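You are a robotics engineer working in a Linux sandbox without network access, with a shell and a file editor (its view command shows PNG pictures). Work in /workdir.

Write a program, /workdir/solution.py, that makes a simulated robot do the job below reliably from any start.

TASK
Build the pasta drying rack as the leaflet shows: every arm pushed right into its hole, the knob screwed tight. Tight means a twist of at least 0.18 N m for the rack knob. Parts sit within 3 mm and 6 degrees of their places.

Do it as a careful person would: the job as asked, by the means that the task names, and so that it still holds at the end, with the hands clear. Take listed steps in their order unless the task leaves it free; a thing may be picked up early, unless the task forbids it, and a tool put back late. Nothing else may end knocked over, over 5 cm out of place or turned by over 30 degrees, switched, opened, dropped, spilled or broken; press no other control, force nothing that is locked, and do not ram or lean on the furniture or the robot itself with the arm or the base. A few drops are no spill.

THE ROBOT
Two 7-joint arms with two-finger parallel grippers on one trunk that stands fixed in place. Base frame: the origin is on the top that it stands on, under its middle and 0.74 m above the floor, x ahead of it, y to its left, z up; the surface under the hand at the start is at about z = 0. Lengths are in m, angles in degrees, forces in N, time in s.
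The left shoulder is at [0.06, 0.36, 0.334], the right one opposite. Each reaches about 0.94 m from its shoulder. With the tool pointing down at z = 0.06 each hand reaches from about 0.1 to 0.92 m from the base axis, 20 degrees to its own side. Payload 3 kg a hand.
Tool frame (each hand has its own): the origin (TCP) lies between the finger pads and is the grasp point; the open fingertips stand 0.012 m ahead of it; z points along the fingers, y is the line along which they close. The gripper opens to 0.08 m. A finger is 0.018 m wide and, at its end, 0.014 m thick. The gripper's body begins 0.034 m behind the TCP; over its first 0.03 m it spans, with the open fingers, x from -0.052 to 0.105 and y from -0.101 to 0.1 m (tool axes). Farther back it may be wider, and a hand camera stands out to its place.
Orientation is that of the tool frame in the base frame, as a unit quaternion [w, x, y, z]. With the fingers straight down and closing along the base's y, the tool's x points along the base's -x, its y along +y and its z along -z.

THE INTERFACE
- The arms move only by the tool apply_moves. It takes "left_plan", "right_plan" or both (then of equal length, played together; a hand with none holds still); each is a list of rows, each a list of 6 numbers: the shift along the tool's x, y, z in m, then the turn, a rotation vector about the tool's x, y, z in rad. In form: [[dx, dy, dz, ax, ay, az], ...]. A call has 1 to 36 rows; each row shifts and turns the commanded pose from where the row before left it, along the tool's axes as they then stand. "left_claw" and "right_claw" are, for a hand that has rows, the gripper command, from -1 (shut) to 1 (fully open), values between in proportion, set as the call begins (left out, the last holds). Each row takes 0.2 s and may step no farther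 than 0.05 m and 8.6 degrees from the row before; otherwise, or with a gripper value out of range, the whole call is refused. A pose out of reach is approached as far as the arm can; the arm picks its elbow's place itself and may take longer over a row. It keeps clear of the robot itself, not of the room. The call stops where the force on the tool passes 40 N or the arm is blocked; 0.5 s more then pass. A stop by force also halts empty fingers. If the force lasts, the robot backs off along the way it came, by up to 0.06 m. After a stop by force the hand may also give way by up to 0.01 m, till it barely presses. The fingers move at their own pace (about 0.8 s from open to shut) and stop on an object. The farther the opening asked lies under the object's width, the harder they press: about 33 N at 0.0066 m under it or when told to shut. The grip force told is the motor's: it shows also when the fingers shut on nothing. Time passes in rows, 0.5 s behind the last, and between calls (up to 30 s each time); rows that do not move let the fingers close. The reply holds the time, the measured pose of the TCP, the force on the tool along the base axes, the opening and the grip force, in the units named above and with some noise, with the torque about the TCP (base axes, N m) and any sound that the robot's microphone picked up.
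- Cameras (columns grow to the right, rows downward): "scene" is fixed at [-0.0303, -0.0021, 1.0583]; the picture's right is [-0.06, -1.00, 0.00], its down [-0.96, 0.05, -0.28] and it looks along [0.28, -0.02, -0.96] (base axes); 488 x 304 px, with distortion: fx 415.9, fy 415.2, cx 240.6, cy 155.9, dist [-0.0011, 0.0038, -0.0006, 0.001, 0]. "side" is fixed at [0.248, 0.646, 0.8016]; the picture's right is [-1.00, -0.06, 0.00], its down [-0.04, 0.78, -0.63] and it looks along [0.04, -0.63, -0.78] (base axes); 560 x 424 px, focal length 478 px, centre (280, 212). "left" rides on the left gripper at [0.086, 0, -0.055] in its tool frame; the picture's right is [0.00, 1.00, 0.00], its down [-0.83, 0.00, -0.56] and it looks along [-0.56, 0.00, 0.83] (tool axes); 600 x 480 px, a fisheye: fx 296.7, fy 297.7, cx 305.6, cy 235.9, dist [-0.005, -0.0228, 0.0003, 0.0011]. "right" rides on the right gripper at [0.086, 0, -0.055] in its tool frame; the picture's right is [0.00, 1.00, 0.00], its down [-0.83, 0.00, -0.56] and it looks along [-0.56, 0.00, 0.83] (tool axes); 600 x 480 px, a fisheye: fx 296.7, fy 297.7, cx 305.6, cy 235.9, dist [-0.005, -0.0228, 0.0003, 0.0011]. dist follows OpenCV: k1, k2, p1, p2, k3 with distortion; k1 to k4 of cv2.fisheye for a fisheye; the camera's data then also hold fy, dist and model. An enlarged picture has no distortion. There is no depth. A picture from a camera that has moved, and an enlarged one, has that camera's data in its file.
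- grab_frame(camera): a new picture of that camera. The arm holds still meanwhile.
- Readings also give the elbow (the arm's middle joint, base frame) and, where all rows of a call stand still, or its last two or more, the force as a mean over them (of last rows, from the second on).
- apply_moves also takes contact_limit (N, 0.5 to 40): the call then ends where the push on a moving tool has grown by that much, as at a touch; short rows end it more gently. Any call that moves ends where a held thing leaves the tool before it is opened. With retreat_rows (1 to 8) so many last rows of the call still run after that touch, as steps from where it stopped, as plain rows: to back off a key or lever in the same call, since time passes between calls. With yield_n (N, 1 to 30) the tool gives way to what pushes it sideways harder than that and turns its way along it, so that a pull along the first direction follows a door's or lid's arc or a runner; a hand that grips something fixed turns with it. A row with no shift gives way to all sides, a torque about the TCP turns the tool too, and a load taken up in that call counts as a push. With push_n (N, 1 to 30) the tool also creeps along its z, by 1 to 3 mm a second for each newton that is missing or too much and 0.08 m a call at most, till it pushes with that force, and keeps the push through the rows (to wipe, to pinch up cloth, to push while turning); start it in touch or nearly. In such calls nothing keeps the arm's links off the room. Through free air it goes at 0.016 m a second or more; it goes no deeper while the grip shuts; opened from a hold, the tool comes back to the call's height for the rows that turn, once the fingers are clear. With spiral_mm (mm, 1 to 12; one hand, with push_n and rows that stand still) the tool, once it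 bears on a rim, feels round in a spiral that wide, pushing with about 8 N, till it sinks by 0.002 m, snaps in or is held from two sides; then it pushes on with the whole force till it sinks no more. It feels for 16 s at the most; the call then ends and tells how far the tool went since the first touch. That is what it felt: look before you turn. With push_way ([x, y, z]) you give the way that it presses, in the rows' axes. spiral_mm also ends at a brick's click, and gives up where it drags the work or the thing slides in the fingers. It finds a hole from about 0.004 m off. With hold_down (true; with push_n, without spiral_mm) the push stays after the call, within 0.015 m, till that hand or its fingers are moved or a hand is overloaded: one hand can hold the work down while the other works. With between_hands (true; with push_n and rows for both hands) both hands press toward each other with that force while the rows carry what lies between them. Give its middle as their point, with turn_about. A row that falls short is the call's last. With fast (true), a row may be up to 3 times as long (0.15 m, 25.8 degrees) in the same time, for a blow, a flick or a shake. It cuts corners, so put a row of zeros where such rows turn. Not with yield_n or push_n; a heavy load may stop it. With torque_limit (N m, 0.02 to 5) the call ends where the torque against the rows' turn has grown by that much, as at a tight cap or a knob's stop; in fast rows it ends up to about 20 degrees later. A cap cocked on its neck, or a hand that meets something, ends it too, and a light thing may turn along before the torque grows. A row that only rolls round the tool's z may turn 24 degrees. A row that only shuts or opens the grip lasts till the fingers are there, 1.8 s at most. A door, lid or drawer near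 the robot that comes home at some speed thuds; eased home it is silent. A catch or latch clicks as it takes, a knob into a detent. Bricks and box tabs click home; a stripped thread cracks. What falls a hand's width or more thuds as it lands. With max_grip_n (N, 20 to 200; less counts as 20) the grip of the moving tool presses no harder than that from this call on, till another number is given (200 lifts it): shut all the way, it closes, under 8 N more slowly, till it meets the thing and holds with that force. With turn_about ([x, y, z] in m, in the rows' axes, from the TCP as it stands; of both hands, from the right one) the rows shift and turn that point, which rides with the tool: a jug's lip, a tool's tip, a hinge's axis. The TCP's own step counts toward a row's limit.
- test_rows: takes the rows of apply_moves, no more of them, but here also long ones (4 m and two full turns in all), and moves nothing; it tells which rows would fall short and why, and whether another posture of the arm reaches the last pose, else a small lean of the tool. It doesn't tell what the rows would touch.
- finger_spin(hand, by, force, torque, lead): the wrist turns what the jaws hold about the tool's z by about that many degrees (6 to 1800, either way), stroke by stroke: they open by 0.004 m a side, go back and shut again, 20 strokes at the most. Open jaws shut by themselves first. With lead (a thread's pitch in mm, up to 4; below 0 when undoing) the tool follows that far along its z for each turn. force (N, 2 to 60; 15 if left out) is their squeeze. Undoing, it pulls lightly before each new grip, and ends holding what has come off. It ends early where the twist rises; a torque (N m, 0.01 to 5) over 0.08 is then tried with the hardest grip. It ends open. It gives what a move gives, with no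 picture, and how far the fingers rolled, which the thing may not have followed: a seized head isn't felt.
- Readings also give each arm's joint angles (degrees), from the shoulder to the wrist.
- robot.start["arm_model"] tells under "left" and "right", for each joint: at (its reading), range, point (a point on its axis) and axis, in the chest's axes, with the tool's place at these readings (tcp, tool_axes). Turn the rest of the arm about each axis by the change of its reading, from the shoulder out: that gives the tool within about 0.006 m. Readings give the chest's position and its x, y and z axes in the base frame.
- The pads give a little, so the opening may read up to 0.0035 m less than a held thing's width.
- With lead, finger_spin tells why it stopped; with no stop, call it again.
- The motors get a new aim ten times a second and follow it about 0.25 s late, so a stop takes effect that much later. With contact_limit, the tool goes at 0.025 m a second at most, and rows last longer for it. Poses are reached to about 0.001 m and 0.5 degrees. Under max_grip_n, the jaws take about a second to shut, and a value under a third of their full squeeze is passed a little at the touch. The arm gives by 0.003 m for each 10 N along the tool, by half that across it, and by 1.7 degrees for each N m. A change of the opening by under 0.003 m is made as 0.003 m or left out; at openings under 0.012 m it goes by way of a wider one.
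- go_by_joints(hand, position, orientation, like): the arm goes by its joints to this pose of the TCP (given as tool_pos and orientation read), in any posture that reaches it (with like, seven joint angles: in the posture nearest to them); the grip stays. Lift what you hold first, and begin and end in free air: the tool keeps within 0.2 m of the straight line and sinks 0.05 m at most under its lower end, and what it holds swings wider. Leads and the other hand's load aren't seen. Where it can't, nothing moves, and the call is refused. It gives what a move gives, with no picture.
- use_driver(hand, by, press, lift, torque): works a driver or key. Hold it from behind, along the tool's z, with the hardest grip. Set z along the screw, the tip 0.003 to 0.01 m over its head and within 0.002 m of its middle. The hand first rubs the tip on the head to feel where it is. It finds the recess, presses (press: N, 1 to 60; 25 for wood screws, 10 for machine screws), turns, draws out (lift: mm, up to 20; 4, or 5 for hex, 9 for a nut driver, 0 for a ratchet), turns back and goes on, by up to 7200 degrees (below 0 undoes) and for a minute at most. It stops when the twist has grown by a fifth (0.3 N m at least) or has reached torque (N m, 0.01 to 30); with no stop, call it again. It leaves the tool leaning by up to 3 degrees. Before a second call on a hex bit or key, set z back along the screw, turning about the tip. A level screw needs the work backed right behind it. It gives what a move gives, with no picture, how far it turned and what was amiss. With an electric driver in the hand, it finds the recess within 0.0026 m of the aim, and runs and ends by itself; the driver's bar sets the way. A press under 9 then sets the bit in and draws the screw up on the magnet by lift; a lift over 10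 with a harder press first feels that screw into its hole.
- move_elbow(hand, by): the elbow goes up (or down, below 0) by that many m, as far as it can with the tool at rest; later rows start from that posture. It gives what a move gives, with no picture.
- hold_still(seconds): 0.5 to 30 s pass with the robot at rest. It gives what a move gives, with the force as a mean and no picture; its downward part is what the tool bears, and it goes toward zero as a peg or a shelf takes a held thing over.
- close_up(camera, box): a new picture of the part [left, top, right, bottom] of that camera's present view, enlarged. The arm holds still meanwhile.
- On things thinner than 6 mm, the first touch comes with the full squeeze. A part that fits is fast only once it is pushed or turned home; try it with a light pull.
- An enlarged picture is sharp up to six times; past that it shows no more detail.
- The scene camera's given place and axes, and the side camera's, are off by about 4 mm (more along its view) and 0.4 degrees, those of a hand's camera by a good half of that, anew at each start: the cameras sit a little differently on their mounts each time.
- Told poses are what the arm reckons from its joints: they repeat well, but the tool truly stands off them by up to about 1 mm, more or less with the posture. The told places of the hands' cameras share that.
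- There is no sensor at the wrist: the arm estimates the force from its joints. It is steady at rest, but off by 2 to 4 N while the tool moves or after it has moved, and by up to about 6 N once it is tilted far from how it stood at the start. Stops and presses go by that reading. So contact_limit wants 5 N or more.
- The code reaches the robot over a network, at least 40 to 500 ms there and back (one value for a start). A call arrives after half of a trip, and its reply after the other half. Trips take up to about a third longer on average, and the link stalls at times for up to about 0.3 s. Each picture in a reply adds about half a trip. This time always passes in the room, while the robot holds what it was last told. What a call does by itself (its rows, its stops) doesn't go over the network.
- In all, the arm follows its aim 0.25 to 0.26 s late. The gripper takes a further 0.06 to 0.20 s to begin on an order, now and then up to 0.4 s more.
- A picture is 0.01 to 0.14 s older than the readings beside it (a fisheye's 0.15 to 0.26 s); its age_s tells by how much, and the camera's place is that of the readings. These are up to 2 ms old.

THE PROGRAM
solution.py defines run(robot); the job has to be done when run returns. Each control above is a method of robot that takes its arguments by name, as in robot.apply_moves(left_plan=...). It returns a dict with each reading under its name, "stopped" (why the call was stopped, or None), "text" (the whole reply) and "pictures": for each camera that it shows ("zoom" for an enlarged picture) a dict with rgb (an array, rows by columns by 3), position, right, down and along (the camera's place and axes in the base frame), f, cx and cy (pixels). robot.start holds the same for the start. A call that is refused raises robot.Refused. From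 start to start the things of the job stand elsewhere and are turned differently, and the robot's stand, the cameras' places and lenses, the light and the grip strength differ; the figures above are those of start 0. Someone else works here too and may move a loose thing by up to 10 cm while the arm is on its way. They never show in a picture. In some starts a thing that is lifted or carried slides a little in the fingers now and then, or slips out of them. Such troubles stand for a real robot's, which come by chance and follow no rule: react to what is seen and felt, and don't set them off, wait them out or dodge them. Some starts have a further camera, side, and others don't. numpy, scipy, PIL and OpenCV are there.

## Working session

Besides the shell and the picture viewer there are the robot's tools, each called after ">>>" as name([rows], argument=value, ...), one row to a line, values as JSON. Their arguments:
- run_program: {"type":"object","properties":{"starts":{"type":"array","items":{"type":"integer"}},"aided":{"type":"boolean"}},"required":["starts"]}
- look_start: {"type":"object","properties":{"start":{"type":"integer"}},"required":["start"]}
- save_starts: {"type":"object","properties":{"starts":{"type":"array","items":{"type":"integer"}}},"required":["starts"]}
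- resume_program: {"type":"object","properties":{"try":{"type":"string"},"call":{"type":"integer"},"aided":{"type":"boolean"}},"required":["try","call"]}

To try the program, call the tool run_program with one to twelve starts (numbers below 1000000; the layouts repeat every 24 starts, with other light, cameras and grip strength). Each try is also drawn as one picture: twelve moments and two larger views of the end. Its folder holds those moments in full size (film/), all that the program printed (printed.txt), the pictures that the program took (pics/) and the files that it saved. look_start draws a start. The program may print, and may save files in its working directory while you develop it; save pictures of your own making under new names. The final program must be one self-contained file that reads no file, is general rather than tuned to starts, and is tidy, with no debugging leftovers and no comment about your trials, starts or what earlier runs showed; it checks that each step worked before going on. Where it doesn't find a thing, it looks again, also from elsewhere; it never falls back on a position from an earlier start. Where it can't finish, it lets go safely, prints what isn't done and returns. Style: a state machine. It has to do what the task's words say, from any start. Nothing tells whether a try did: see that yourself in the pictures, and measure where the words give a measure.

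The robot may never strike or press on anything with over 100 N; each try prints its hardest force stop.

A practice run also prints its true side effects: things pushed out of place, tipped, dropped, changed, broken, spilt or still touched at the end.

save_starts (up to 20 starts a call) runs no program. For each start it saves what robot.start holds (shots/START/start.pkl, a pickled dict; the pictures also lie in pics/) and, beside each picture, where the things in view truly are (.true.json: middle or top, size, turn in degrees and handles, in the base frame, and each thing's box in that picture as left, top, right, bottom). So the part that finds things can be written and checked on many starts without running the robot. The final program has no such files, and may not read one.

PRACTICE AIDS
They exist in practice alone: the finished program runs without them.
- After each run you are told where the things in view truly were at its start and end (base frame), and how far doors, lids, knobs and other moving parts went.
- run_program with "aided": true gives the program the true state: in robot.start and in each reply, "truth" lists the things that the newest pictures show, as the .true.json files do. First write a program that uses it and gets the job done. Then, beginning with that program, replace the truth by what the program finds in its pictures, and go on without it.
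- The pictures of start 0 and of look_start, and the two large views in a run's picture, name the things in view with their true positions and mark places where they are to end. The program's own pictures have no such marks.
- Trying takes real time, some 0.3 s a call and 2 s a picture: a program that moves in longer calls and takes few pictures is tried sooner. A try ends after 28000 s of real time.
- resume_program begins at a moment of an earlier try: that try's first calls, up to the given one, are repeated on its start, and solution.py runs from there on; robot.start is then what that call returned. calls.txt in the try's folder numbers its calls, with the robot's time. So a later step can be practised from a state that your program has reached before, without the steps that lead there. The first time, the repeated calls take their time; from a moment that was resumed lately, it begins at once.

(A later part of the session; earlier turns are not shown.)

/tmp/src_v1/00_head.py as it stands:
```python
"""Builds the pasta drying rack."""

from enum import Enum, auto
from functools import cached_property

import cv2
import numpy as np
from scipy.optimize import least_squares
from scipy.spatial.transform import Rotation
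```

```bash
cd /workdir; wc -l src/*.py; cat src/00_head.py src/05_const.py src/10_geom.py src/20_arm.py src/30_space.py
```

```text
    11 src/00_head.py
    15 src/05_const.py
    99 src/10_geom.py
   126 src/20_arm.py
   128 src/30_space.py
   109 src/40_camera.py
   124 src/42_shape.py
   132 src/44_fit.py
   121 src/46_kit.py
   169 src/48_find.py
   112 src/50_body.py
   198 src/52_plan.py
    57 src/54_bench.py
   201 src/60_worker.py
   117 src/65_gauge.py
   180 src/70_choose.py
   357 src/90_job.py
  2256 total
"""Builds the pasta drying rack."""

from collections import Counter
from contextlib import suppress
from enum import Enum, auto
from functools import cached_property
from itertools import chain

import cv2
import numpy as np
from scipy.spatial.transform import Rotation
# Sizes of the kit's parts, in m.
BASE_RADIUS, BASE_HEIGHT, SEAT_HEIGHT = 0.0849, 0.021, 0.15
POST_SIDE, POST_BEVEL, POST_TOP, STUD_TOP, STUD_PITCH = 0.01, 0.0004, 0.2692, 0.281, 0.00125
HUB_RADIUS, HUB_HEIGHT, HUB_SQUARE, HOLE_RIM, HOLE_DEPTH = 0.029, 0.026, 0.0106, 0.0069, 0.018
SPACER_RADIUS, SPACER_HEIGHT, SPACER_BORE = 0.015, 0.022, 0.0075
DOWEL_RADIUS, DOWEL_LENGTH, DROOP = 0.006, 0.15, np.radians(2)
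KNOB_RADIUS, KNOB_HEIGHT = 0.017, 0.034
LEAFLET_SIZE, LEAFLET_LEAN = np.array([0, 0.423, 0.306]), np.radians(61)

SAFE_HEIGHT = 0.36  # of the tool, over all that stands on the table
LEAST_GAP = 0.004  # between the robot and what it passes
UPRIGHT = 0.6  # the greatest tilt, in rad, of a part that still stands on its foot
MOST_PLAY = 0.0025  # by which an arm may stand out of its seat
KNOB_TORQUE = 0.27  # N m: tight with a margin
PATIENCE = 8  # setbacks at one step before the job is given up
# ---------------------------------------------------------------- geometry

UP = np.array([0.0, 0.0, 1.0])
HANDS = ("left", "right")


def other_hand(hand):
    return HANDS[1 - HANDS.index(hand)]


def unit(v):
    v = np.asarray(v, float)
    return v / np.linalg.norm(v, axis=-1, keepdims=True)


def rot(vector):
    """Rotation matrix of a rotation vector."""
    return Rotation.from_rotvec(vector).as_matrix()


def rotvec(matrix):
    return Rotation.from_matrix(matrix).as_rotvec()


def heading(angle):
    """Level unit vector at this angle from the base's x."""
    return np.array([np.cos(angle), np.sin(angle), 0.0])


def bearing(v):
    return float(np.arctan2(v[1], v[0]))


def wrap(angle, period=2 * np.pi):
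    return (angle + period / 2) % period - period / 2


def between(a, b):
    """Angle between two directions."""
    return float(np.arccos(np.clip(unit(a) @ unit(b), -1, 1)))


def flat(v):
    return np.array([v[0], v[1], 0.0])


def axes(z, x):
    """Right-handed axes with this z, and with x as near to the given one as can be."""
    z = unit(z)
    x = unit(x - (x @ z) * z)
    return np.column_stack([x, np.cross(z, x), z])


def ball(centre, radius):
    """Points that span a ball."""
    return centre + radius * np.vstack([np.eye(3), -np.eye(3)])


class Pose:
    """A rigid frame: origin p and axes R."""

    def __init__(self, p=(0, 0, 0), R=None):
        self.p = np.array(p, float)
        self.R = np.eye(3) if R is None else np.array(R, float)

    x = property(lambda self: self.R[:, 0])
    y = property(lambda self: self.R[:, 1])
    z = property(lambda self: self.R[:, 2])

    def __mul__(self, other):
        return Pose(self.p + self.R @ other.p, self.R @ other.R)

    def __call__(self, points):
        return self.p + np.asarray(points, float) @ self.R.T

    def inverse(self):
        return Pose(-self.R.T @ self.p, self.R.T)

    def shifted(self, by):
        return Pose(self.p + by, self.R)

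    def turned(self, vector, about=None):
        """This frame turned by a rotation vector (outer axes) about a point."""
        turn = rot(vector)
        about = self.p if about is None else about
        return Pose(about + turn @ (self.p - about), turn @ self.R)

    def toward(self, other, share):
        return Pose(self.p + share * (other.p - self.p), rot(share * rotvec(other.R @ self.R.T)) @ self.R)

    def gap(self, other):
        """Distance and angle to another frame."""
        return np.linalg.norm(other.p - self.p), np.linalg.norm(rotvec(self.R.T @ other.R))


def pointing_down(position, facing, lean=0.0):
    """Tool pose whose camera looks toward the bearing 'facing'; lean tips the fingers that way."""
    ahead = heading(facing)
    return Pose(position, axes(np.sin(lean) * ahead - np.cos(lean) * UP, -np.cos(lean) * ahead - np.sin(lean) * UP))
# ---------------------------------------------------------------- arm model


def _hand_spheres():
    """Spheres (x, y, z, radius) round the gripper's body, its camera and the last link, in the tool frame."""
    out = [(0, y, z, 0.028) for y in np.linspace(-0.077, 0.077, 7) for z in (-0.058, -0.085)]
    out += [(0, side * y, z, r) for side in (-1, 1) for y, z, r in ((0.085, -0.11, 0.022), (0.065, -0.13, 0.028))]
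    out += [(-0.035, 0, z, 0.024) for z in (-0.054, -0.07)]
    out += [(0.09, 0, -0.064, 0.022), (0.062, 0, -0.076, 0.012), (0.04, 0, -0.085, 0.012)]
    out += [(0, 0, z, 0.047) for z in (-0.125, -0.155)]
    return np.array(out)


def finger_spheres(opening):
    w = opening / 2
    return np.array([(x, s * (w + y), z, r) for s in (-1, 1) for x in (-0.003, 0.003)
                     for y, z, r in ((0.007, 0.004, 0.008), (0.012, -0.008, 0.008), (0.019, -0.023, 0.01))])


class ArmModel:
    """Forward and inverse kinematics of one arm, and spheres that cover its links."""

    def __init__(self, data, chest):
        self.at = np.radians(data["at"])
        self.low, self.high = np.radians(data["range"]).T
        self.points = chest(data["point"])
        self.axes = unit(np.array(data["axis"]) @ chest.R.T)
        tool = chest.R @ np.array(data["tool_axes"]).T
        self.tool = Pose(chest(data["tcp"]), axes(tool[:, 2], tool[:, 0]))
        self.shoulder = self.points[1]
        self.cross = np.array([np.cross(np.eye(3), a) for a in self.axes])
        self.easy = np.radians([0, -20, 0, 135, 0, 60, 0])
        self._cover_links()

    def _cover_links(self):
        shoulder, upper, elbow, wrist = self.points[1:5]
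        a2, a4 = self.axes[[1, 3]]
        a6 = -np.sign(shoulder[1]) * self.axes[5]
        fore = self.axes[4] * np.sign(self.axes[4] @ (wrist - elbow))
        foot = flat(shoulder)
        links = [
            [(foot + (-x, 0, 0.03), r) for x, r in ((0.0, 0.078), (0.06, 0.1))] + [(foot + 0.08 * UP, 0.07)]
            + [(foot + z * UP, 0.062) for z in (0.12, 0.16, 0.2, 0.25)],
            [(shoulder + s * a2, 0.066) for s in (-0.066, 0, 0.066)],
            [(shoulder + t * (upper - shoulder), 0.064) for t in (0.25, 0.45)],
            [(shoulder + t * (upper - shoulder), 0.064) for t in (0.62, 0.8)]
            + [(elbow + s * a4, 0.064) for s in (-0.05, 0.05)],
            [(wrist - t * fore, 0.064) for t in (0.32, 0.26)],
            [(wrist - 0.2 * fore, 0.06), (wrist - 0.18 * fore + 0.05 * a6, 0.05), (wrist + 0.072 * a6, 0.058)]
            + [(wrist - t * fore + 0.085 * a6, 0.04) for t in (0.06, 0.115)],
            [(wrist, 0.058)] + [(self.tool((0, 0, z)), 0.054) for z in (-0.2, -0.25)],
        ]
        self.link = np.array([i for i, spheres in enumerate(links) for _ in spheres])
        self.centres = np.array([c for spheres in links for c, _ in spheres])
        self.radii = np.array([r for spheres in links for _, r in spheres])
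        self.hand = _hand_spheres()
        self.foot = Obstacles(rods=[(c, c, r) for c, r in links[0] + [(shoulder, 0.07)]])

    def frames(self, q):
        """Turn and shift of each link (the foot first) from the model's own posture, for rows of joint angles."""
        q = np.atleast_2d(q) - self.at
        R = np.empty((len(q), 8, 3, 3))
        t = np.zeros((len(q), 8, 3))
        R[:, 0] = np.eye(3)
        for i, K in enumerate(self.cross):
            turn = np.eye(3) + np.sin(q[:, i, None, None]) * K + (1 - np.cos(q[:, i, None, None])) * (K @ K)
            R[:, i + 1] = R[:, i] @ turn
            t[:, i + 1] = t[:, i] + (R[:, i] - R[:, i + 1]) @ self.points[i]
        return R, t

    def forward(self, q):
        R, t = self.frames(q)
        return Pose(t[0, 7] + R[0, 7] @ self.tool.p, R[0, 7] @ self.tool.R)

    def spheres(self, q, extra):
        """Centres and radii of the links' spheres, the hand's, and the extra ones given in the tool frame."""
        R, t = self.frames(q)
        riding = np.vstack([self.hand, extra])
        links = np.einsum("nkij,kj->nki", R[:, self.link], self.centres) + t[:, self.link]
        hand = self.tool(riding[:, :3]) @ R[:, 7].transpose(0, 2, 1) + t[:, 7, None]
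        return np.concatenate([links, hand], 1), np.concatenate([self.radii, riding[:, 3]])

    def solve(self, pose, seeds, rounds=40):
        """Joint angles that reach the pose from each seed by least motion, and which of them got there."""
        q = np.atleast_2d(seeds).copy()
        low, high = self.low + 0.03, self.high - 0.03
        for _ in range(rounds):
            R, t = self.frames(q)
            tcp = t[:, 7] + R[:, 7] @ self.tool.p
            error = np.hstack([pose.p - tcp, 0.25 * rotvec(pose.R @ (R[:, 7] @ self.tool.R).transpose(0, 2, 1))])
            size = np.linalg.norm(error, axis=1)
            if size.max() < 1e-4:
                break
            spin = np.einsum("nkij,kj->nki", R[:, :7], self.axes)
            lever = tcp[:, None] - np.einsum("nkij,kj->nki", R[:, :7], self.points) - t[:, :7]
            J = np.concatenate([np.cross(spin, lever), 0.25 * spin], 2)
            error *= np.minimum(1, 0.1 / (size + 1e-9))[:, None]
            for _ in range(2):
                step = (J @ np.linalg.solve(J.transpose(0, 2, 1) @ J + 2e-4 * np.eye(6), error[..., None]))[..., 0]
                J[((q <= low) & (step < 0)) | ((q >= high) & (step > 0))] = 0
            q = np.clip(q + step, low, high)
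        return q, size < 5e-4

    def seeds(self, points, rng):
        """For each point, a random posture that is turned roughly toward it."""
        q = self.easy + rng.normal(size=(len(points), 7)) * [0.5, 0.4, 0.6, 0.2, 0.6, 0.3, 0]
        away = points - self.shoulder
        q[:, 0] += np.arctan2(away[:, 1], away[:, 0]) * self.axes[0, 2] * rng.uniform(0.3, 1, len(q))
        q[:, 6] = rng.uniform(self.low[6], self.high[6], len(q))
        return np.clip(q, self.low + 0.1, self.high - 0.1)

    def follow(self, R, points, seeds):
        """Joint paths (way, step, joint) along rows of points at fixed orientations, and which of them hold."""
        q, reached = self.solve(Pose(points[:, 0], R), seeds)
        path = [q]
        for k in range(1, points.shape[1]):
            q, there = self.solve(Pose(points[:, k], R), q, 6)
            reached &= there & (np.abs(q - path[-1]).max(1) < 0.4)
            path.append(q)
        return np.stack(path, 1), reached

    def strain(self, q):
        """How awkward each posture is: twisted links, a straight wrist, or joints near their limits."""
        slack = np.minimum(q - self.low, self.high - q).min(-1)
        twist = 0.06 * q[..., 2] ** 2 + 0.04 * q[..., 4] ** 2
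        return twist + 1.5 * np.maximum(0.3 - slack, 0) + 0.3 * np.maximum(0.4 - q[..., 5], 0)
# ---------------------------------------------------------------- obstacles and paths


class Obstacles:
    """Solids to keep clear of: rods (capsules), upright drums, boxes and the far sides of planes."""

    def __init__(self, rods=(), drums=(), boxes=(), planes=()):
        self.rods, self.drums, self.boxes, self.planes = list(rods), list(drums), list(boxes), list(planes)

    def __add__(self, other):
        return Obstacles(self.rods + other.rods, self.drums + other.drums,
                         self.boxes + other.boxes, self.planes + other.planes)

    def distance(self, points):
        """Distance from each point to the nearest solid."""
        shape, points = points.shape[:-1], points.reshape(-1, 3)
        best = np.full(len(points), 1.0)
        if self.rods:
            start, end, radius = (np.array(column) for column in zip(*self.rods))
            span = end - start
            length2 = (span ** 2).sum(1) + 1e-12
            ahead = points @ span.T - (start * span).sum(1)
            share = np.clip(ahead / length2, 0, 1)
            apart2 = (points ** 2).sum(1)[:, None] - 2 * points @ start.T + (start ** 2).sum(1)
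            best = (np.sqrt(np.maximum(apart2 - 2 * share * ahead + share ** 2 * length2, 0)) - radius).min(1)
        for pose, radius, half in self.drums:
            local = (points - pose.p) @ pose.R
            best = np.minimum(best, _outside(np.column_stack([np.hypot(*local.T[:2]) - radius, abs(local[:, 2]) - half])))
        for pose, half in self.boxes:
            best = np.minimum(best, _outside(abs((points - pose.p) @ pose.R) - half))
        for normal, level in self.planes:
            best = np.minimum(best, points @ normal - level)
        return best.reshape(shape)

    def blocks(self, points, eye):
        """Which of the points a solid hides from the eye."""
        left = np.linalg.norm(eye - points, axis=1)
        way = (eye - points) / left[:, None]
        gone, hidden = np.full(len(points), 0.002), np.zeros(len(points), bool)
        while (open_ := ~hidden & (gone < left - 0.012)).any():
            gap = self.distance(points[open_] + way[open_] * gone[open_, None])
            hidden[open_] = gap < 0
            gone[open_] += np.maximum(gap, 0.003)
        return hidden


def _outside(excess):
    return np.linalg.norm(np.maximum(excess, 0), axis=1) + np.minimum(excess.max(1), 0)


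# The robot's camera pole: its foot, its clamp, the pole and its head.
POLE = Obstacles(drums=[(Pose(0.03 * UP), 0.052, 0.03)], boxes=[(Pose(0.085 * UP), np.array([0.08, 0.03, 0.03]))],
                 rods=[(0.1 * UP, np.array([-0.16, 0, 0.8]), 0.021), ((-0.12, 0, 0.85), (-0.12, 0, 0.85), 0.09)])


class Space:
    """Tells how freely one arm stands among the obstacles, and finds joint paths through them."""

    LINK_MARGIN, SELF_MARGIN = 0.008, 0.03

    def __init__(self, arm, obstacles, extra=np.zeros((0, 4))):
        self.arm, self.obstacles, self.extra = arm, obstacles, extra
        count = len(arm.link)
        link = np.concatenate([arm.link, np.full(len(arm.hand) + len(extra), 7)])
        self.moving = link > 1
        self.margin = np.where(np.arange(len(link)) < count, self.LINK_MARGIN, 0.0)
        self.pairs = np.nonzero(((link[:, None] >= 5) & (link[None] <= 2))
                                | ((link[:, None] == 7) & (link[None] <= 4)))

    def clearance(self, q):
        """Least gap of each posture to the obstacles and to the arm itself."""
        centres, radii = self.arm.spheres(q, self.extra)
        outer = self.obstacles.distance(centres[:, self.moving]) - (radii + self.margin)[self.moving]
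        a, b = self.pairs
        inner = np.linalg.norm(centres[:, a] - centres[:, b], axis=2) - radii[a] - radii[b]
        return np.minimum(outer.min(1), inner.min(1) - self.SELF_MARGIN)

    def passable(self, a, b, gap):
        """Whether the straight joint move keeps the gap, or near its ends as much as they have."""
        count = int(np.abs(b - a) @ [0.6, 0.6, 0.5, 0.5, 0.3, 0.3, 0.12] / 0.012) + 2
        path = np.linspace(a, b, count)
        clear = self.clearance(path)
        travelled = 0.002 * np.arange(count)
        needed = np.minimum(gap, np.minimum(clear[0] + travelled, clear[-1] + travelled[::-1]) - 0.003)
        return bool((clear >= needed).all())

    def route(self, start, goal, rng, gap, rounds=60):
        """Postures to pass on the way to the goal (the last of them), or None."""
        if self.passable(start, goal, gap):
            return [goal]
        trees = ([[start]], [[goal]])
        for branches in trees:
            end = branches[0][0]
            here = self.arm.forward(end)
            for height in (0.06, 0.14, max(0.2, SAFE_HEIGHT - here.p[2])):
                raised, reached = self.arm.solve(here.shifted(height * UP), branches[-1][-1])
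                if not reached[0] or not self.passable(branches[-1][-1], raised[0], gap):
                    break
                branches.append(branches[-1] + [raised[0]])
        for k in range(rounds):
            branches, others = trees[k % 2], trees[1 - k % 2]
            for other in self._nearest(others, branches[-1][-1]):
                if self.passable(branches[-1][-1], other[-1], gap):
                    path = branches[-1] + other[::-1]
                    return self._shortened(path[::-1] if k % 2 else path, gap)
            self._branch_out(others, (start + goal) / 2 if k % 3 else self.arm.easy, rng, gap)
        return None

    @staticmethod
    def _nearest(branches, q):
        return sorted(branches, key=lambda path: np.linalg.norm(path[-1] - q))[:2] + branches[-1:]

    def _branch_out(self, branches, middle, rng, gap):
        """Adds a path that ends in a free posture near the middle, or else in a freer one beside an end."""
        for centre, spread in ((middle, rng.uniform(0.2, 0.8)), (rng.choice([path[-1] for path in branches]), 0.12)):
            samples = np.clip(centre + spread * rng.normal(size=(24, 7)), self.arm.low + 0.1, self.arm.high - 0.1)
            sample = samples[np.argmax(self.clearance(samples))]
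            for path in self._nearest(branches, sample):
                if self.clearance(sample)[0] > gap and self.passable(path[-1], sample, gap):
                    branches.append(path + [sample])
                    return

    def _shortened(self, path, gap):
        out, at = [], 0
        while at < len(path) - 1:
            at = next((k for k in range(len(path) - 1, at + 1, -1) if self.passable(path[at], path[k], gap)), at + 1)
            out.append(path[at])
        return out
```

```bash
cd /workdir; cat src/50_body.py src/52_plan.py src/54_bench.py
```

```text
# ---------------------------------------------------------------- the robot


class Setback(Exception):
    """A step did not work; the state machine looks again, near the clue if there is one, and retries."""

    def __init__(self, why, clue=None):
        super().__init__(why)
        self.clue = clue


class Mishap(Setback):
    """A setback in which a part may have fallen or the rack may have been knocked."""


class StandLost(Mishap):
    """The stand has to be found anew."""


class Body:
    """The robot's controls in terms of poses."""

    def __init__(self, robot):
        self.robot, self.reading = robot, robot.start
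        chest = Pose(robot.start["chest position"], np.array(robot.start["chest axes"]).T)
        self.arms = {hand: ArmModel(robot.start["arm_model"][hand], chest) for hand in HANDS}
        self.lens = {name: Picture(data) for name, data in robot.start["pictures"].items()}
        self.mount = {hand: self.pose(hand).inverse() * self.lens[hand].told for hand in HANDS}
        self.correction = {name: Pose() for name in self.lens}

    def pose(self, hand):
        w, x, y, z = self.reading[hand + "_orientation"]
        return Pose(self.reading[hand + "_tool_pos"], Rotation.from_quat([x, y, z, w]).as_matrix())

    def joints(self, hand):
        return np.radians(self.reading[hand + "_joint angles"])

    def opening(self, hand):
        return self.reading[hand + "_width"]

    def force(self, hand):
        return np.array(self.reading[hand + "_force"])

    def swing(self, hand, q, pose):
        """Goes by the joints to a pose, in the posture nearest to q."""
        x, y, z, w = Rotation.from_matrix(pose.R).as_quat()
        self.reading = self.robot.go_by_joints(hand=hand, position=pose.p.tolist(), like=np.degrees(q).tolist(),
                                               orientation=[float(v) for v in (w, x, y, z)])
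        return self.reading["stopped"]

    def glide(self, hand, goal, pace=0.035, opening=None, settle=0, **options):
        """Goes straight to a pose, at most pace in a row, and tells why it was stopped, if it was."""
        here = self.pose(hand)
        distance, angle = here.gap(goal)
        count = int(max(distance / pace, angle / 0.13)) + 1
        poses = [here.toward(goal, k / count) for k in range(count + 1)]
        steps = [a.inverse() * b for a, b in zip(poses, poses[1:])]
        rows = [[*step.p.tolist(), *rotvec(step.R).tolist()] for step in steps] + [[0.0] * 6] * settle
        if opening is not None:
            options[hand + "_claw"] = opening / 0.04 - 1
        for first in range(0, len(rows), 36):
            self.reading = self.robot.apply_moves(**{hand + "_plan": rows[first:first + 36]}, **options)
            if self.reading["stopped"]:
                break
        return self.reading["stopped"]

    def nudge(self, hand, offsets):
        """Passes small offsets from where the tool is told to be, so that a push that it has is kept."""
        steps = np.diff([np.zeros(3), *offsets], axis=0) @ self.pose(hand).R
        self.reading = self.robot.apply_moves(**{hand + "_plan": [[*step.tolist(), 0, 0, 0] for step in steps]})
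        return self.reading["stopped"]

    def jaws(self, hand, opening, **options):
        """Sets the opening, with the arm at rest."""
        self.reading = self.robot.apply_moves(**{hand + "_plan": [[0.0] * 6], hand + "_claw": opening / 0.04 - 1}, **options)

    def spin(self, hand, degrees):
        """Screws on what is between the fingers, and tells why it stopped early, if it did."""
        self.reading = self.robot.finger_spin(hand=hand, by=degrees, force=20, torque=KNOB_TORQUE, lead=1000 * STUD_PITCH)
        return self.reading["stopped"]

    def camera(self, name, tool=None):
        """A camera's frame; for a hand's camera, with the tool as it stands or at the given pose."""
        told = (tool or self.pose(name)) * self.mount[name] if name in HANDS else self.lens[name].told
        return told * self.correction[name]

    def look(self, name, points=None):
        """A picture from a camera, enlarged round the points if any are given."""
        lens = self.lens[name]
        if points is None and name in HANDS:
            return Picture(self.robot.grab_frame(camera=name)["pictures"][name], self.correction[name], self.solids(name))
        low, high = np.zeros(2), lens.size
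        if points is not None:
            pixels = lens.project(points, self.camera(name))
            half = np.clip(np.ptp(pixels, axis=0).max() / 2, 50, lens.size.min() / 2)
            middle = np.clip((pixels.min(0) + pixels.max(0)) / 2, half, lens.size - half)
            low, high = middle - half, middle + half
        reply = self.robot.close_up(camera=name, box=[int(v) for v in (*low, *high)])
        return Picture(reply["pictures"]["zoom"], self.correction[name], self.solids(name))

    def solids(self, camera=None):
        """The robot's own parts, as they may block the view of this camera."""
        balls, boxes = [], []
        for hand in HANDS:
            tool, arm = self.pose(hand), self.arms[hand]
            centres, radii = arm.spheres(self.joints(hand), finger_spheres(self.opening(hand)))
            keep = np.ones(len(radii), bool)
            if hand == camera:
                keep[len(arm.link):len(arm.link) + len(arm.hand)] = False
                boxes.append((tool * Pose((0, 0, -0.07)), np.array([0.0235, 0.102, 0.0335])))
            balls += [(c, c, r) for c, r in zip(centres[0, keep], radii[keep])]
        return Obstacles(rods=balls, boxes=boxes)
# ---------------------------------------------------------------- planning approaches


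class Way:
    """An approach at a fixed orientation: the tool passes the leads (offsets from the goal) and ends at the goal.

    Fine holds the spheres of the fingers and their load, which may pass closer to things than the hand's body.
    """

    def __init__(self, goal, leads, fine, cost=0.0, grip=None):
        self.goal, self.leads, self.fine, self.cost, self.grip = goal, leads, fine, cost, grip

    def poses(self):
        return [self.goal.shifted(lead) for lead in self.leads]

    def points(self):
        """Places of the tool from the goal outward."""
        corners = [np.zeros(3)] + self.leads[::-1]
        steps = [np.linspace(a, b, 4)[1:] for a, b in zip(corners, corners[1:])]
        return self.goal.p + np.vstack([corners[0]] + steps)


class Reach:
    """A way that a hand can go, with its posture at the way's beginning; the score tells how easily."""

    def __init__(self, hand, way, posture, score):
        self.hand, self.way, self.posture, self.score = hand, way, posture, score


def best(reaches):
    return max(filter(None, reaches), key=lambda reach: reach.score, default=None)


def ease(gap):
    """The worth of a gap to the obstacles: 1 when it is ample."""
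    return np.minimum(gap / 0.03, 1)


def plan(hand, arm, obstacles, ways, costs, rng, posture):
    """The best of the ways for this arm, if it can go any, near the given posture."""
    R, points, cost = np.array([way.goal.R for way in ways]), np.array([way.points() for way in ways]), np.array(costs)

    def gap(spheres):
        centres = points[:, :, None] + np.einsum("nij,nkj->nki", R, spheres[..., :3])[:, None]
        return ((obstacles + arm.foot).distance(centres) - spheres[:, None, :, 3]).min((1, 2))

    gaps = np.minimum(gap(np.array([arm.hand] * len(ways))), 5 * gap(np.array([way.fine for way in ways])) + 0.01)
    hope = ease(gaps) - cost
    order = [k for k in np.argsort(-hope, kind="stable") if gaps[k] > LEAST_GAP]
    found, space = None, Space(arm, obstacles)
    for first in range(0, len(order), 16):
        batch = np.repeat(order[first:first + 16], 12 if len(order) > 4 else 40)
        seeds = arm.seeds(points[batch, 0], rng)
        for _ in range(3):
            if found and found.score > hope[order[first]] - 0.15:
                return found
            paths, reached = arm.follow(R[batch], points[batch], seeds)
            if not reached.any():
                break
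            batch, paths = batch[reached], paths[reached]
            clear = np.minimum(gaps[batch], space.clearance(paths[:, ::3].reshape(-1, 7)).reshape(len(batch), -1).min(1))
            score = ease(clear) - cost[batch] - arm.strain(paths).max(1) - 0.03 * np.linalg.norm(paths[:, -1] - posture, axis=1)
            k = np.argmax(np.where(clear > LEAST_GAP, score, -np.inf))
            if clear[k] > LEAST_GAP:
                found = best([found, Reach(hand, ways[batch[k]], paths[k, -1], score[k])])
            parents = np.repeat(np.argsort(-score)[:8], 8)
            batch, seeds = batch[parents], paths[parents, 0] + rng.normal(size=(len(parents), 7)) * 0.3
    return found


def load_spheres(kind, grip):
    """Spheres round the fingers, a little open, and round the part that they hold."""
    return np.vstack([finger_spheres(kind.opening), Part(kind, grip).spheres()])


def end_grip(kind, spin, lean):
    """Where a round part sits in the tool when it is taken from its top, the tool leaning from its axis."""
    height = kind.grip_height if abs(lean) < np.pi / 2 else -0.004
    return pointing_down(height * UP, spin, lean).inverse()


def side_grip(shift, lean):
    """Where an arm sits in the tool, its z toward the camera, when it is taken that far along it from its middle."""
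    return Pose(-shift * np.array([1, 0, 0]) + 0.004 * UP, axes(heading(0), -UP)).turned((0, lean, 0), 0.004 * UP)


def grasp(part, grip, cost=0.0):
    """The way to take a part with this grip."""
    goal = part.pose * grip.inverse()
    return Way(goal, [-0.075 * goal.z], finger_spheres(part.kind.opening), cost, grip)


def round_grasps(part, leans):
    return [grasp(part, end_grip(part.kind, spin, lean), 0.7 * abs(lean))
            for lean in leans for spin in np.arange(24) * np.pi / 12]


def turning_grasps(part, lean):
    """Ways to take a part that is on its side or its head, the tool leaning so far from its axis."""
    upward = Part(part.kind, Pose(part.pose.p, axes(part.pose.z, UP + 0.01 * heading(0))))
    ways = [grasp(upward, end_grip(part.kind, spin, lean)) for spin in np.arange(24) * np.pi / 12]
    return [way for way in ways if abs(way.goal.y[2]) < 0.2 and way.goal.z[2] < -0.5]


def arm_grasps(part, grips):
    """Ways to take a lying arm, from either end, with each (grip, cost); off the ground, with the fingertips."""
    shallower = 0.0035 * (part.pose.p[2] < 0.019) * UP
    return [grasp(Part(ARM, Pose(part.pose.p, axes(end * part.pose.z, UP))), grip.shifted(shallower), cost)
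            for end in (-1, 1) for grip, cost in grips]


def arm_grips(shifts, leans):
    return [(side_grip(shift, np.radians(lean)), 8 * abs(shift) + 0.012 * abs(lean)) for shift in shifts for lean in leans]


ARM_GRIPS = arm_grips((0, -0.018, 0.018), (0, -20, 20))
AWKWARD_ARM_GRIPS = arm_grips((0, -0.03, 0.03, -0.055, 0.055), (0, 20, -20, -35, -50))


def settings(held, spot):
    """Ways to put the held part down on a spot: upright or nearly so, but flat if it is an arm or is held head down."""
    wanted, ways = np.pi / 2 * (held.kind is ARM or held.pose.z[2] > 0), []
    spheres = load_spheres(held.kind, held.pose)
    for lean in np.radians(np.arange(-50, 31, 5)):
        tool = pointing_down(spot, 0, lean)
        miss = abs(Part(held.kind, tool * held.pose).tilt - wanted)
        if miss < 0.4:
            lowest = (tool(spheres[:, :3])[:, 2] - spheres[:, 3]).min()
            tool = tool.shifted((0.005 - lowest) * UP - flat(tool.R @ held.pose.p))
            goals = [tool.turned(spin * UP, spot) for spin in np.arange(12) * np.pi / 6]
            ways += [Way(goal, [-0.075 * goal.z], finger_spheres(held.kind.opening), 3 * miss) for goal in goals]
    return ways


def sight(goal, target, seen_at):
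    """The lead from which the target is seen at this place in the tool frame."""
    return target - goal(seen_at)


def insertions(rack, hole, grips):
    """Ways to bring an arm in front of its hole; they begin above and aside, where the hub is in view."""
    seat, ways = rack.arm(hole), []
    for grip, cost in grips:
        goal = seat * grip.inverse()
        before = (HOLE_DEPTH + 0.004) * seat.z
        for side in (-1, 1):
            leads = [before + 0.13 * UP + side * 0.06 * seat.y, before + 0.04 * UP, before]
            ways.append(Way(goal, leads, load_spheres(ARM, grip), cost, grip))
    return ways


def pushings(arm):
    """Ways to push an arm to this pose, with the side of the shut fingers on its end."""
    ways = []
    for lean in np.radians([0, 20, 40]):
        for side in (0, np.pi):
            goal = pointing_down(arm(ARM.half * UP), bearing(-arm.z) + side, lean * np.cos(side))
            goal = goal * Pose((0.009 * np.cos(side), 0, -0.005 - 0.007 * lean))
            before = (HOLE_DEPTH + 0.002) * arm.z
            ways.append(Way(goal, [before - 0.06 * goal.z, before], finger_spheres(0), lean / 2))
    return ways


def threadings(rack, grip):
    """Ways to lower the next part of the stack onto the post, as far as the hand can go with it."""
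    kind, seat, ways = STACK[rack.height], rack.seat(rack.height), []
    for spin in np.arange(0, 2 * np.pi, np.pi / (2 if kind in HUBS else 12)):
        goal = seat.turned(spin * UP) * grip.inverse()
        goal = goal.shifted(max(0, STUD_TOP - 0.024 - goal.p[2]) * UP)
        above = (STUD_TOP + 0.005 + kind.half - (goal * grip).p[2]) * UP
        view = sight(goal, rack.pose(POST_TOP * UP), 0.09 * UP)
        ways.append(Way(goal, [view, above], finger_spheres(kind.opening), 0.0, grip))
    return ways


def overlooks(spot, solids, rng):
    """Ways to hold the camera well above a spot, looking down at it past the solids."""
    ways, round_about = [], spot + np.vstack([ring(0.05, 0, 6)[0], ring(0.12, 0, 12)[0]])
    for facing in np.arange(8) * np.pi / 4:
        for back in (-0.12, 0.0, 0.12):
            goal = pointing_down(spot + 0.37 * UP + (0.05 - back) * heading(facing), facing, 2.3 * back - 0.5)
            hidden = solids.blocks(round_about, goal((0.086, 0, -0.055))).mean()
            ways.append(Way(goal, [], finger_spheres(0.08), 2 * abs(back) + 2 * hidden + rng.uniform(0, 0.2)))
    return ways


def stand_views(rack, facings):
    """Ways to hold the hand over the post, its camera turned to one of the facings; the first is preferred."""
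    return [Way(pointing_down(rack.pose.p + SAFE_HEIGHT * UP, facing), [], finger_spheres(0.08), abs(wrap(facing - facings[0])) / 2)
            for facing in facings]


def arm_views(rack, holes, aside):
    """Ways to look down on the arms of these holes, best from outside them or so far aside from there."""
    middle = np.mean([rack.arm(hole).p for hole in holes], axis=0)
    inward = bearing(rack.pose.p - middle) + aside
    return [Way(pointing_down(flat(middle) + SAFE_HEIGHT * UP, inward + turn), [], finger_spheres(0.08), abs(turn) / 2)
            for turn in np.radians([0, -30, 30, -60, 60, -90, 90])]
# ---------------------------------------------------------------- what is on the table


class Bench:
    """What is known of the table: the room, the rack, the loose parts, and where the ground is bare."""

    PITCH = 0.004

    def __init__(self, room):
        self.room, self.rack, self.parts = room, Rack(None), []
        self.grid = level_grid((0.08, room.right), (room.front, room.left), self.PITCH, 0.004)
        self.bare = np.zeros(self.grid.shape[:2], bool)

    def solids(self, rack=None, leave_out=None, bare=False):
        """Everything in the way, but for one loose part or one place on the rack."""
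        return self.room.solids + (rack or self.rack).solids(bare, leave_out) + self.clutter(leave_out)

    def clutter(self, leave_out=None):
        return sum((part.solids() for part in self.parts if part is not leave_out), Obstacles())

    def loose(self, kind):
        """The loose parts of a kind, the nearest to the rack first."""
        parts = [part for part in self.parts if part.kind is kind]
        return sorted(parts, key=lambda part: np.linalg.norm(part.pose.p - self.rack.pose.p))

    def missing(self):
        """The kinds of part of which fewer are known than the rack still needs."""
        return [kind for kind, count in Counter(self.rack.needs()).items() if len(self.loose(kind)) < count]

    def note(self, part):
        """Takes a found part in, unless a better one is known at its place."""
        rivals = [other for other in self.parts if part.overlaps(other)]
        if all(other.quality < part.quality for other in rivals):
            self.parts = [other for other in self.parts if other not in rivals] + [part]

    def note_ground(self, picture):
        """Marks where the picture shows an even colour, and so neither a thing nor the edge of a mat."""
        seen = picture.shows(self.grid.reshape(-1, 3)).reshape(self.bare.shape)
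        seen = cv2.erode(seen.astype(np.uint8), np.ones((5, 5))) > 0
        tone = warmth(sample(smooth(picture.rgb.astype(np.float32), 2), picture.project(self.grid)))
        even = cv2.morphologyEx(tone, cv2.MORPH_GRADIENT, np.ones((3, 3))) < 0.2
        self.bare[seen] = even[seen]

    def free_spots(self, radius, vacated=None):
        """Places with bare ground this far round them; the ground under a thing that will be moved counts as bare."""
        free = self.bare & self.room.holds(self.grid)
        for part in self.parts:
            free &= part.solids().distance(self.grid * (1, 1, 0) + part.pose.p[2] * UP) > 0.005
        if vacated is not None:
            free |= vacated.distance(self.grid) < 0.012
        room = cv2.distanceTransform(np.pad(free, 1).astype(np.uint8), cv2.DIST_L2, 5)[1:-1, 1:-1] * self.PITCH
        return self.grid[::4, ::4][room[::4, ::4] > radius] * (1, 1, 0)

    def lookouts(self):
        """Places over which to look, so that all the table is seen."""
        spots = level_grid((0.1, self.room.right + 0.15), (self.room.front - 0.1, self.room.left), 0.19, 0.02)
        return list(spots.reshape(-1, 3))
```

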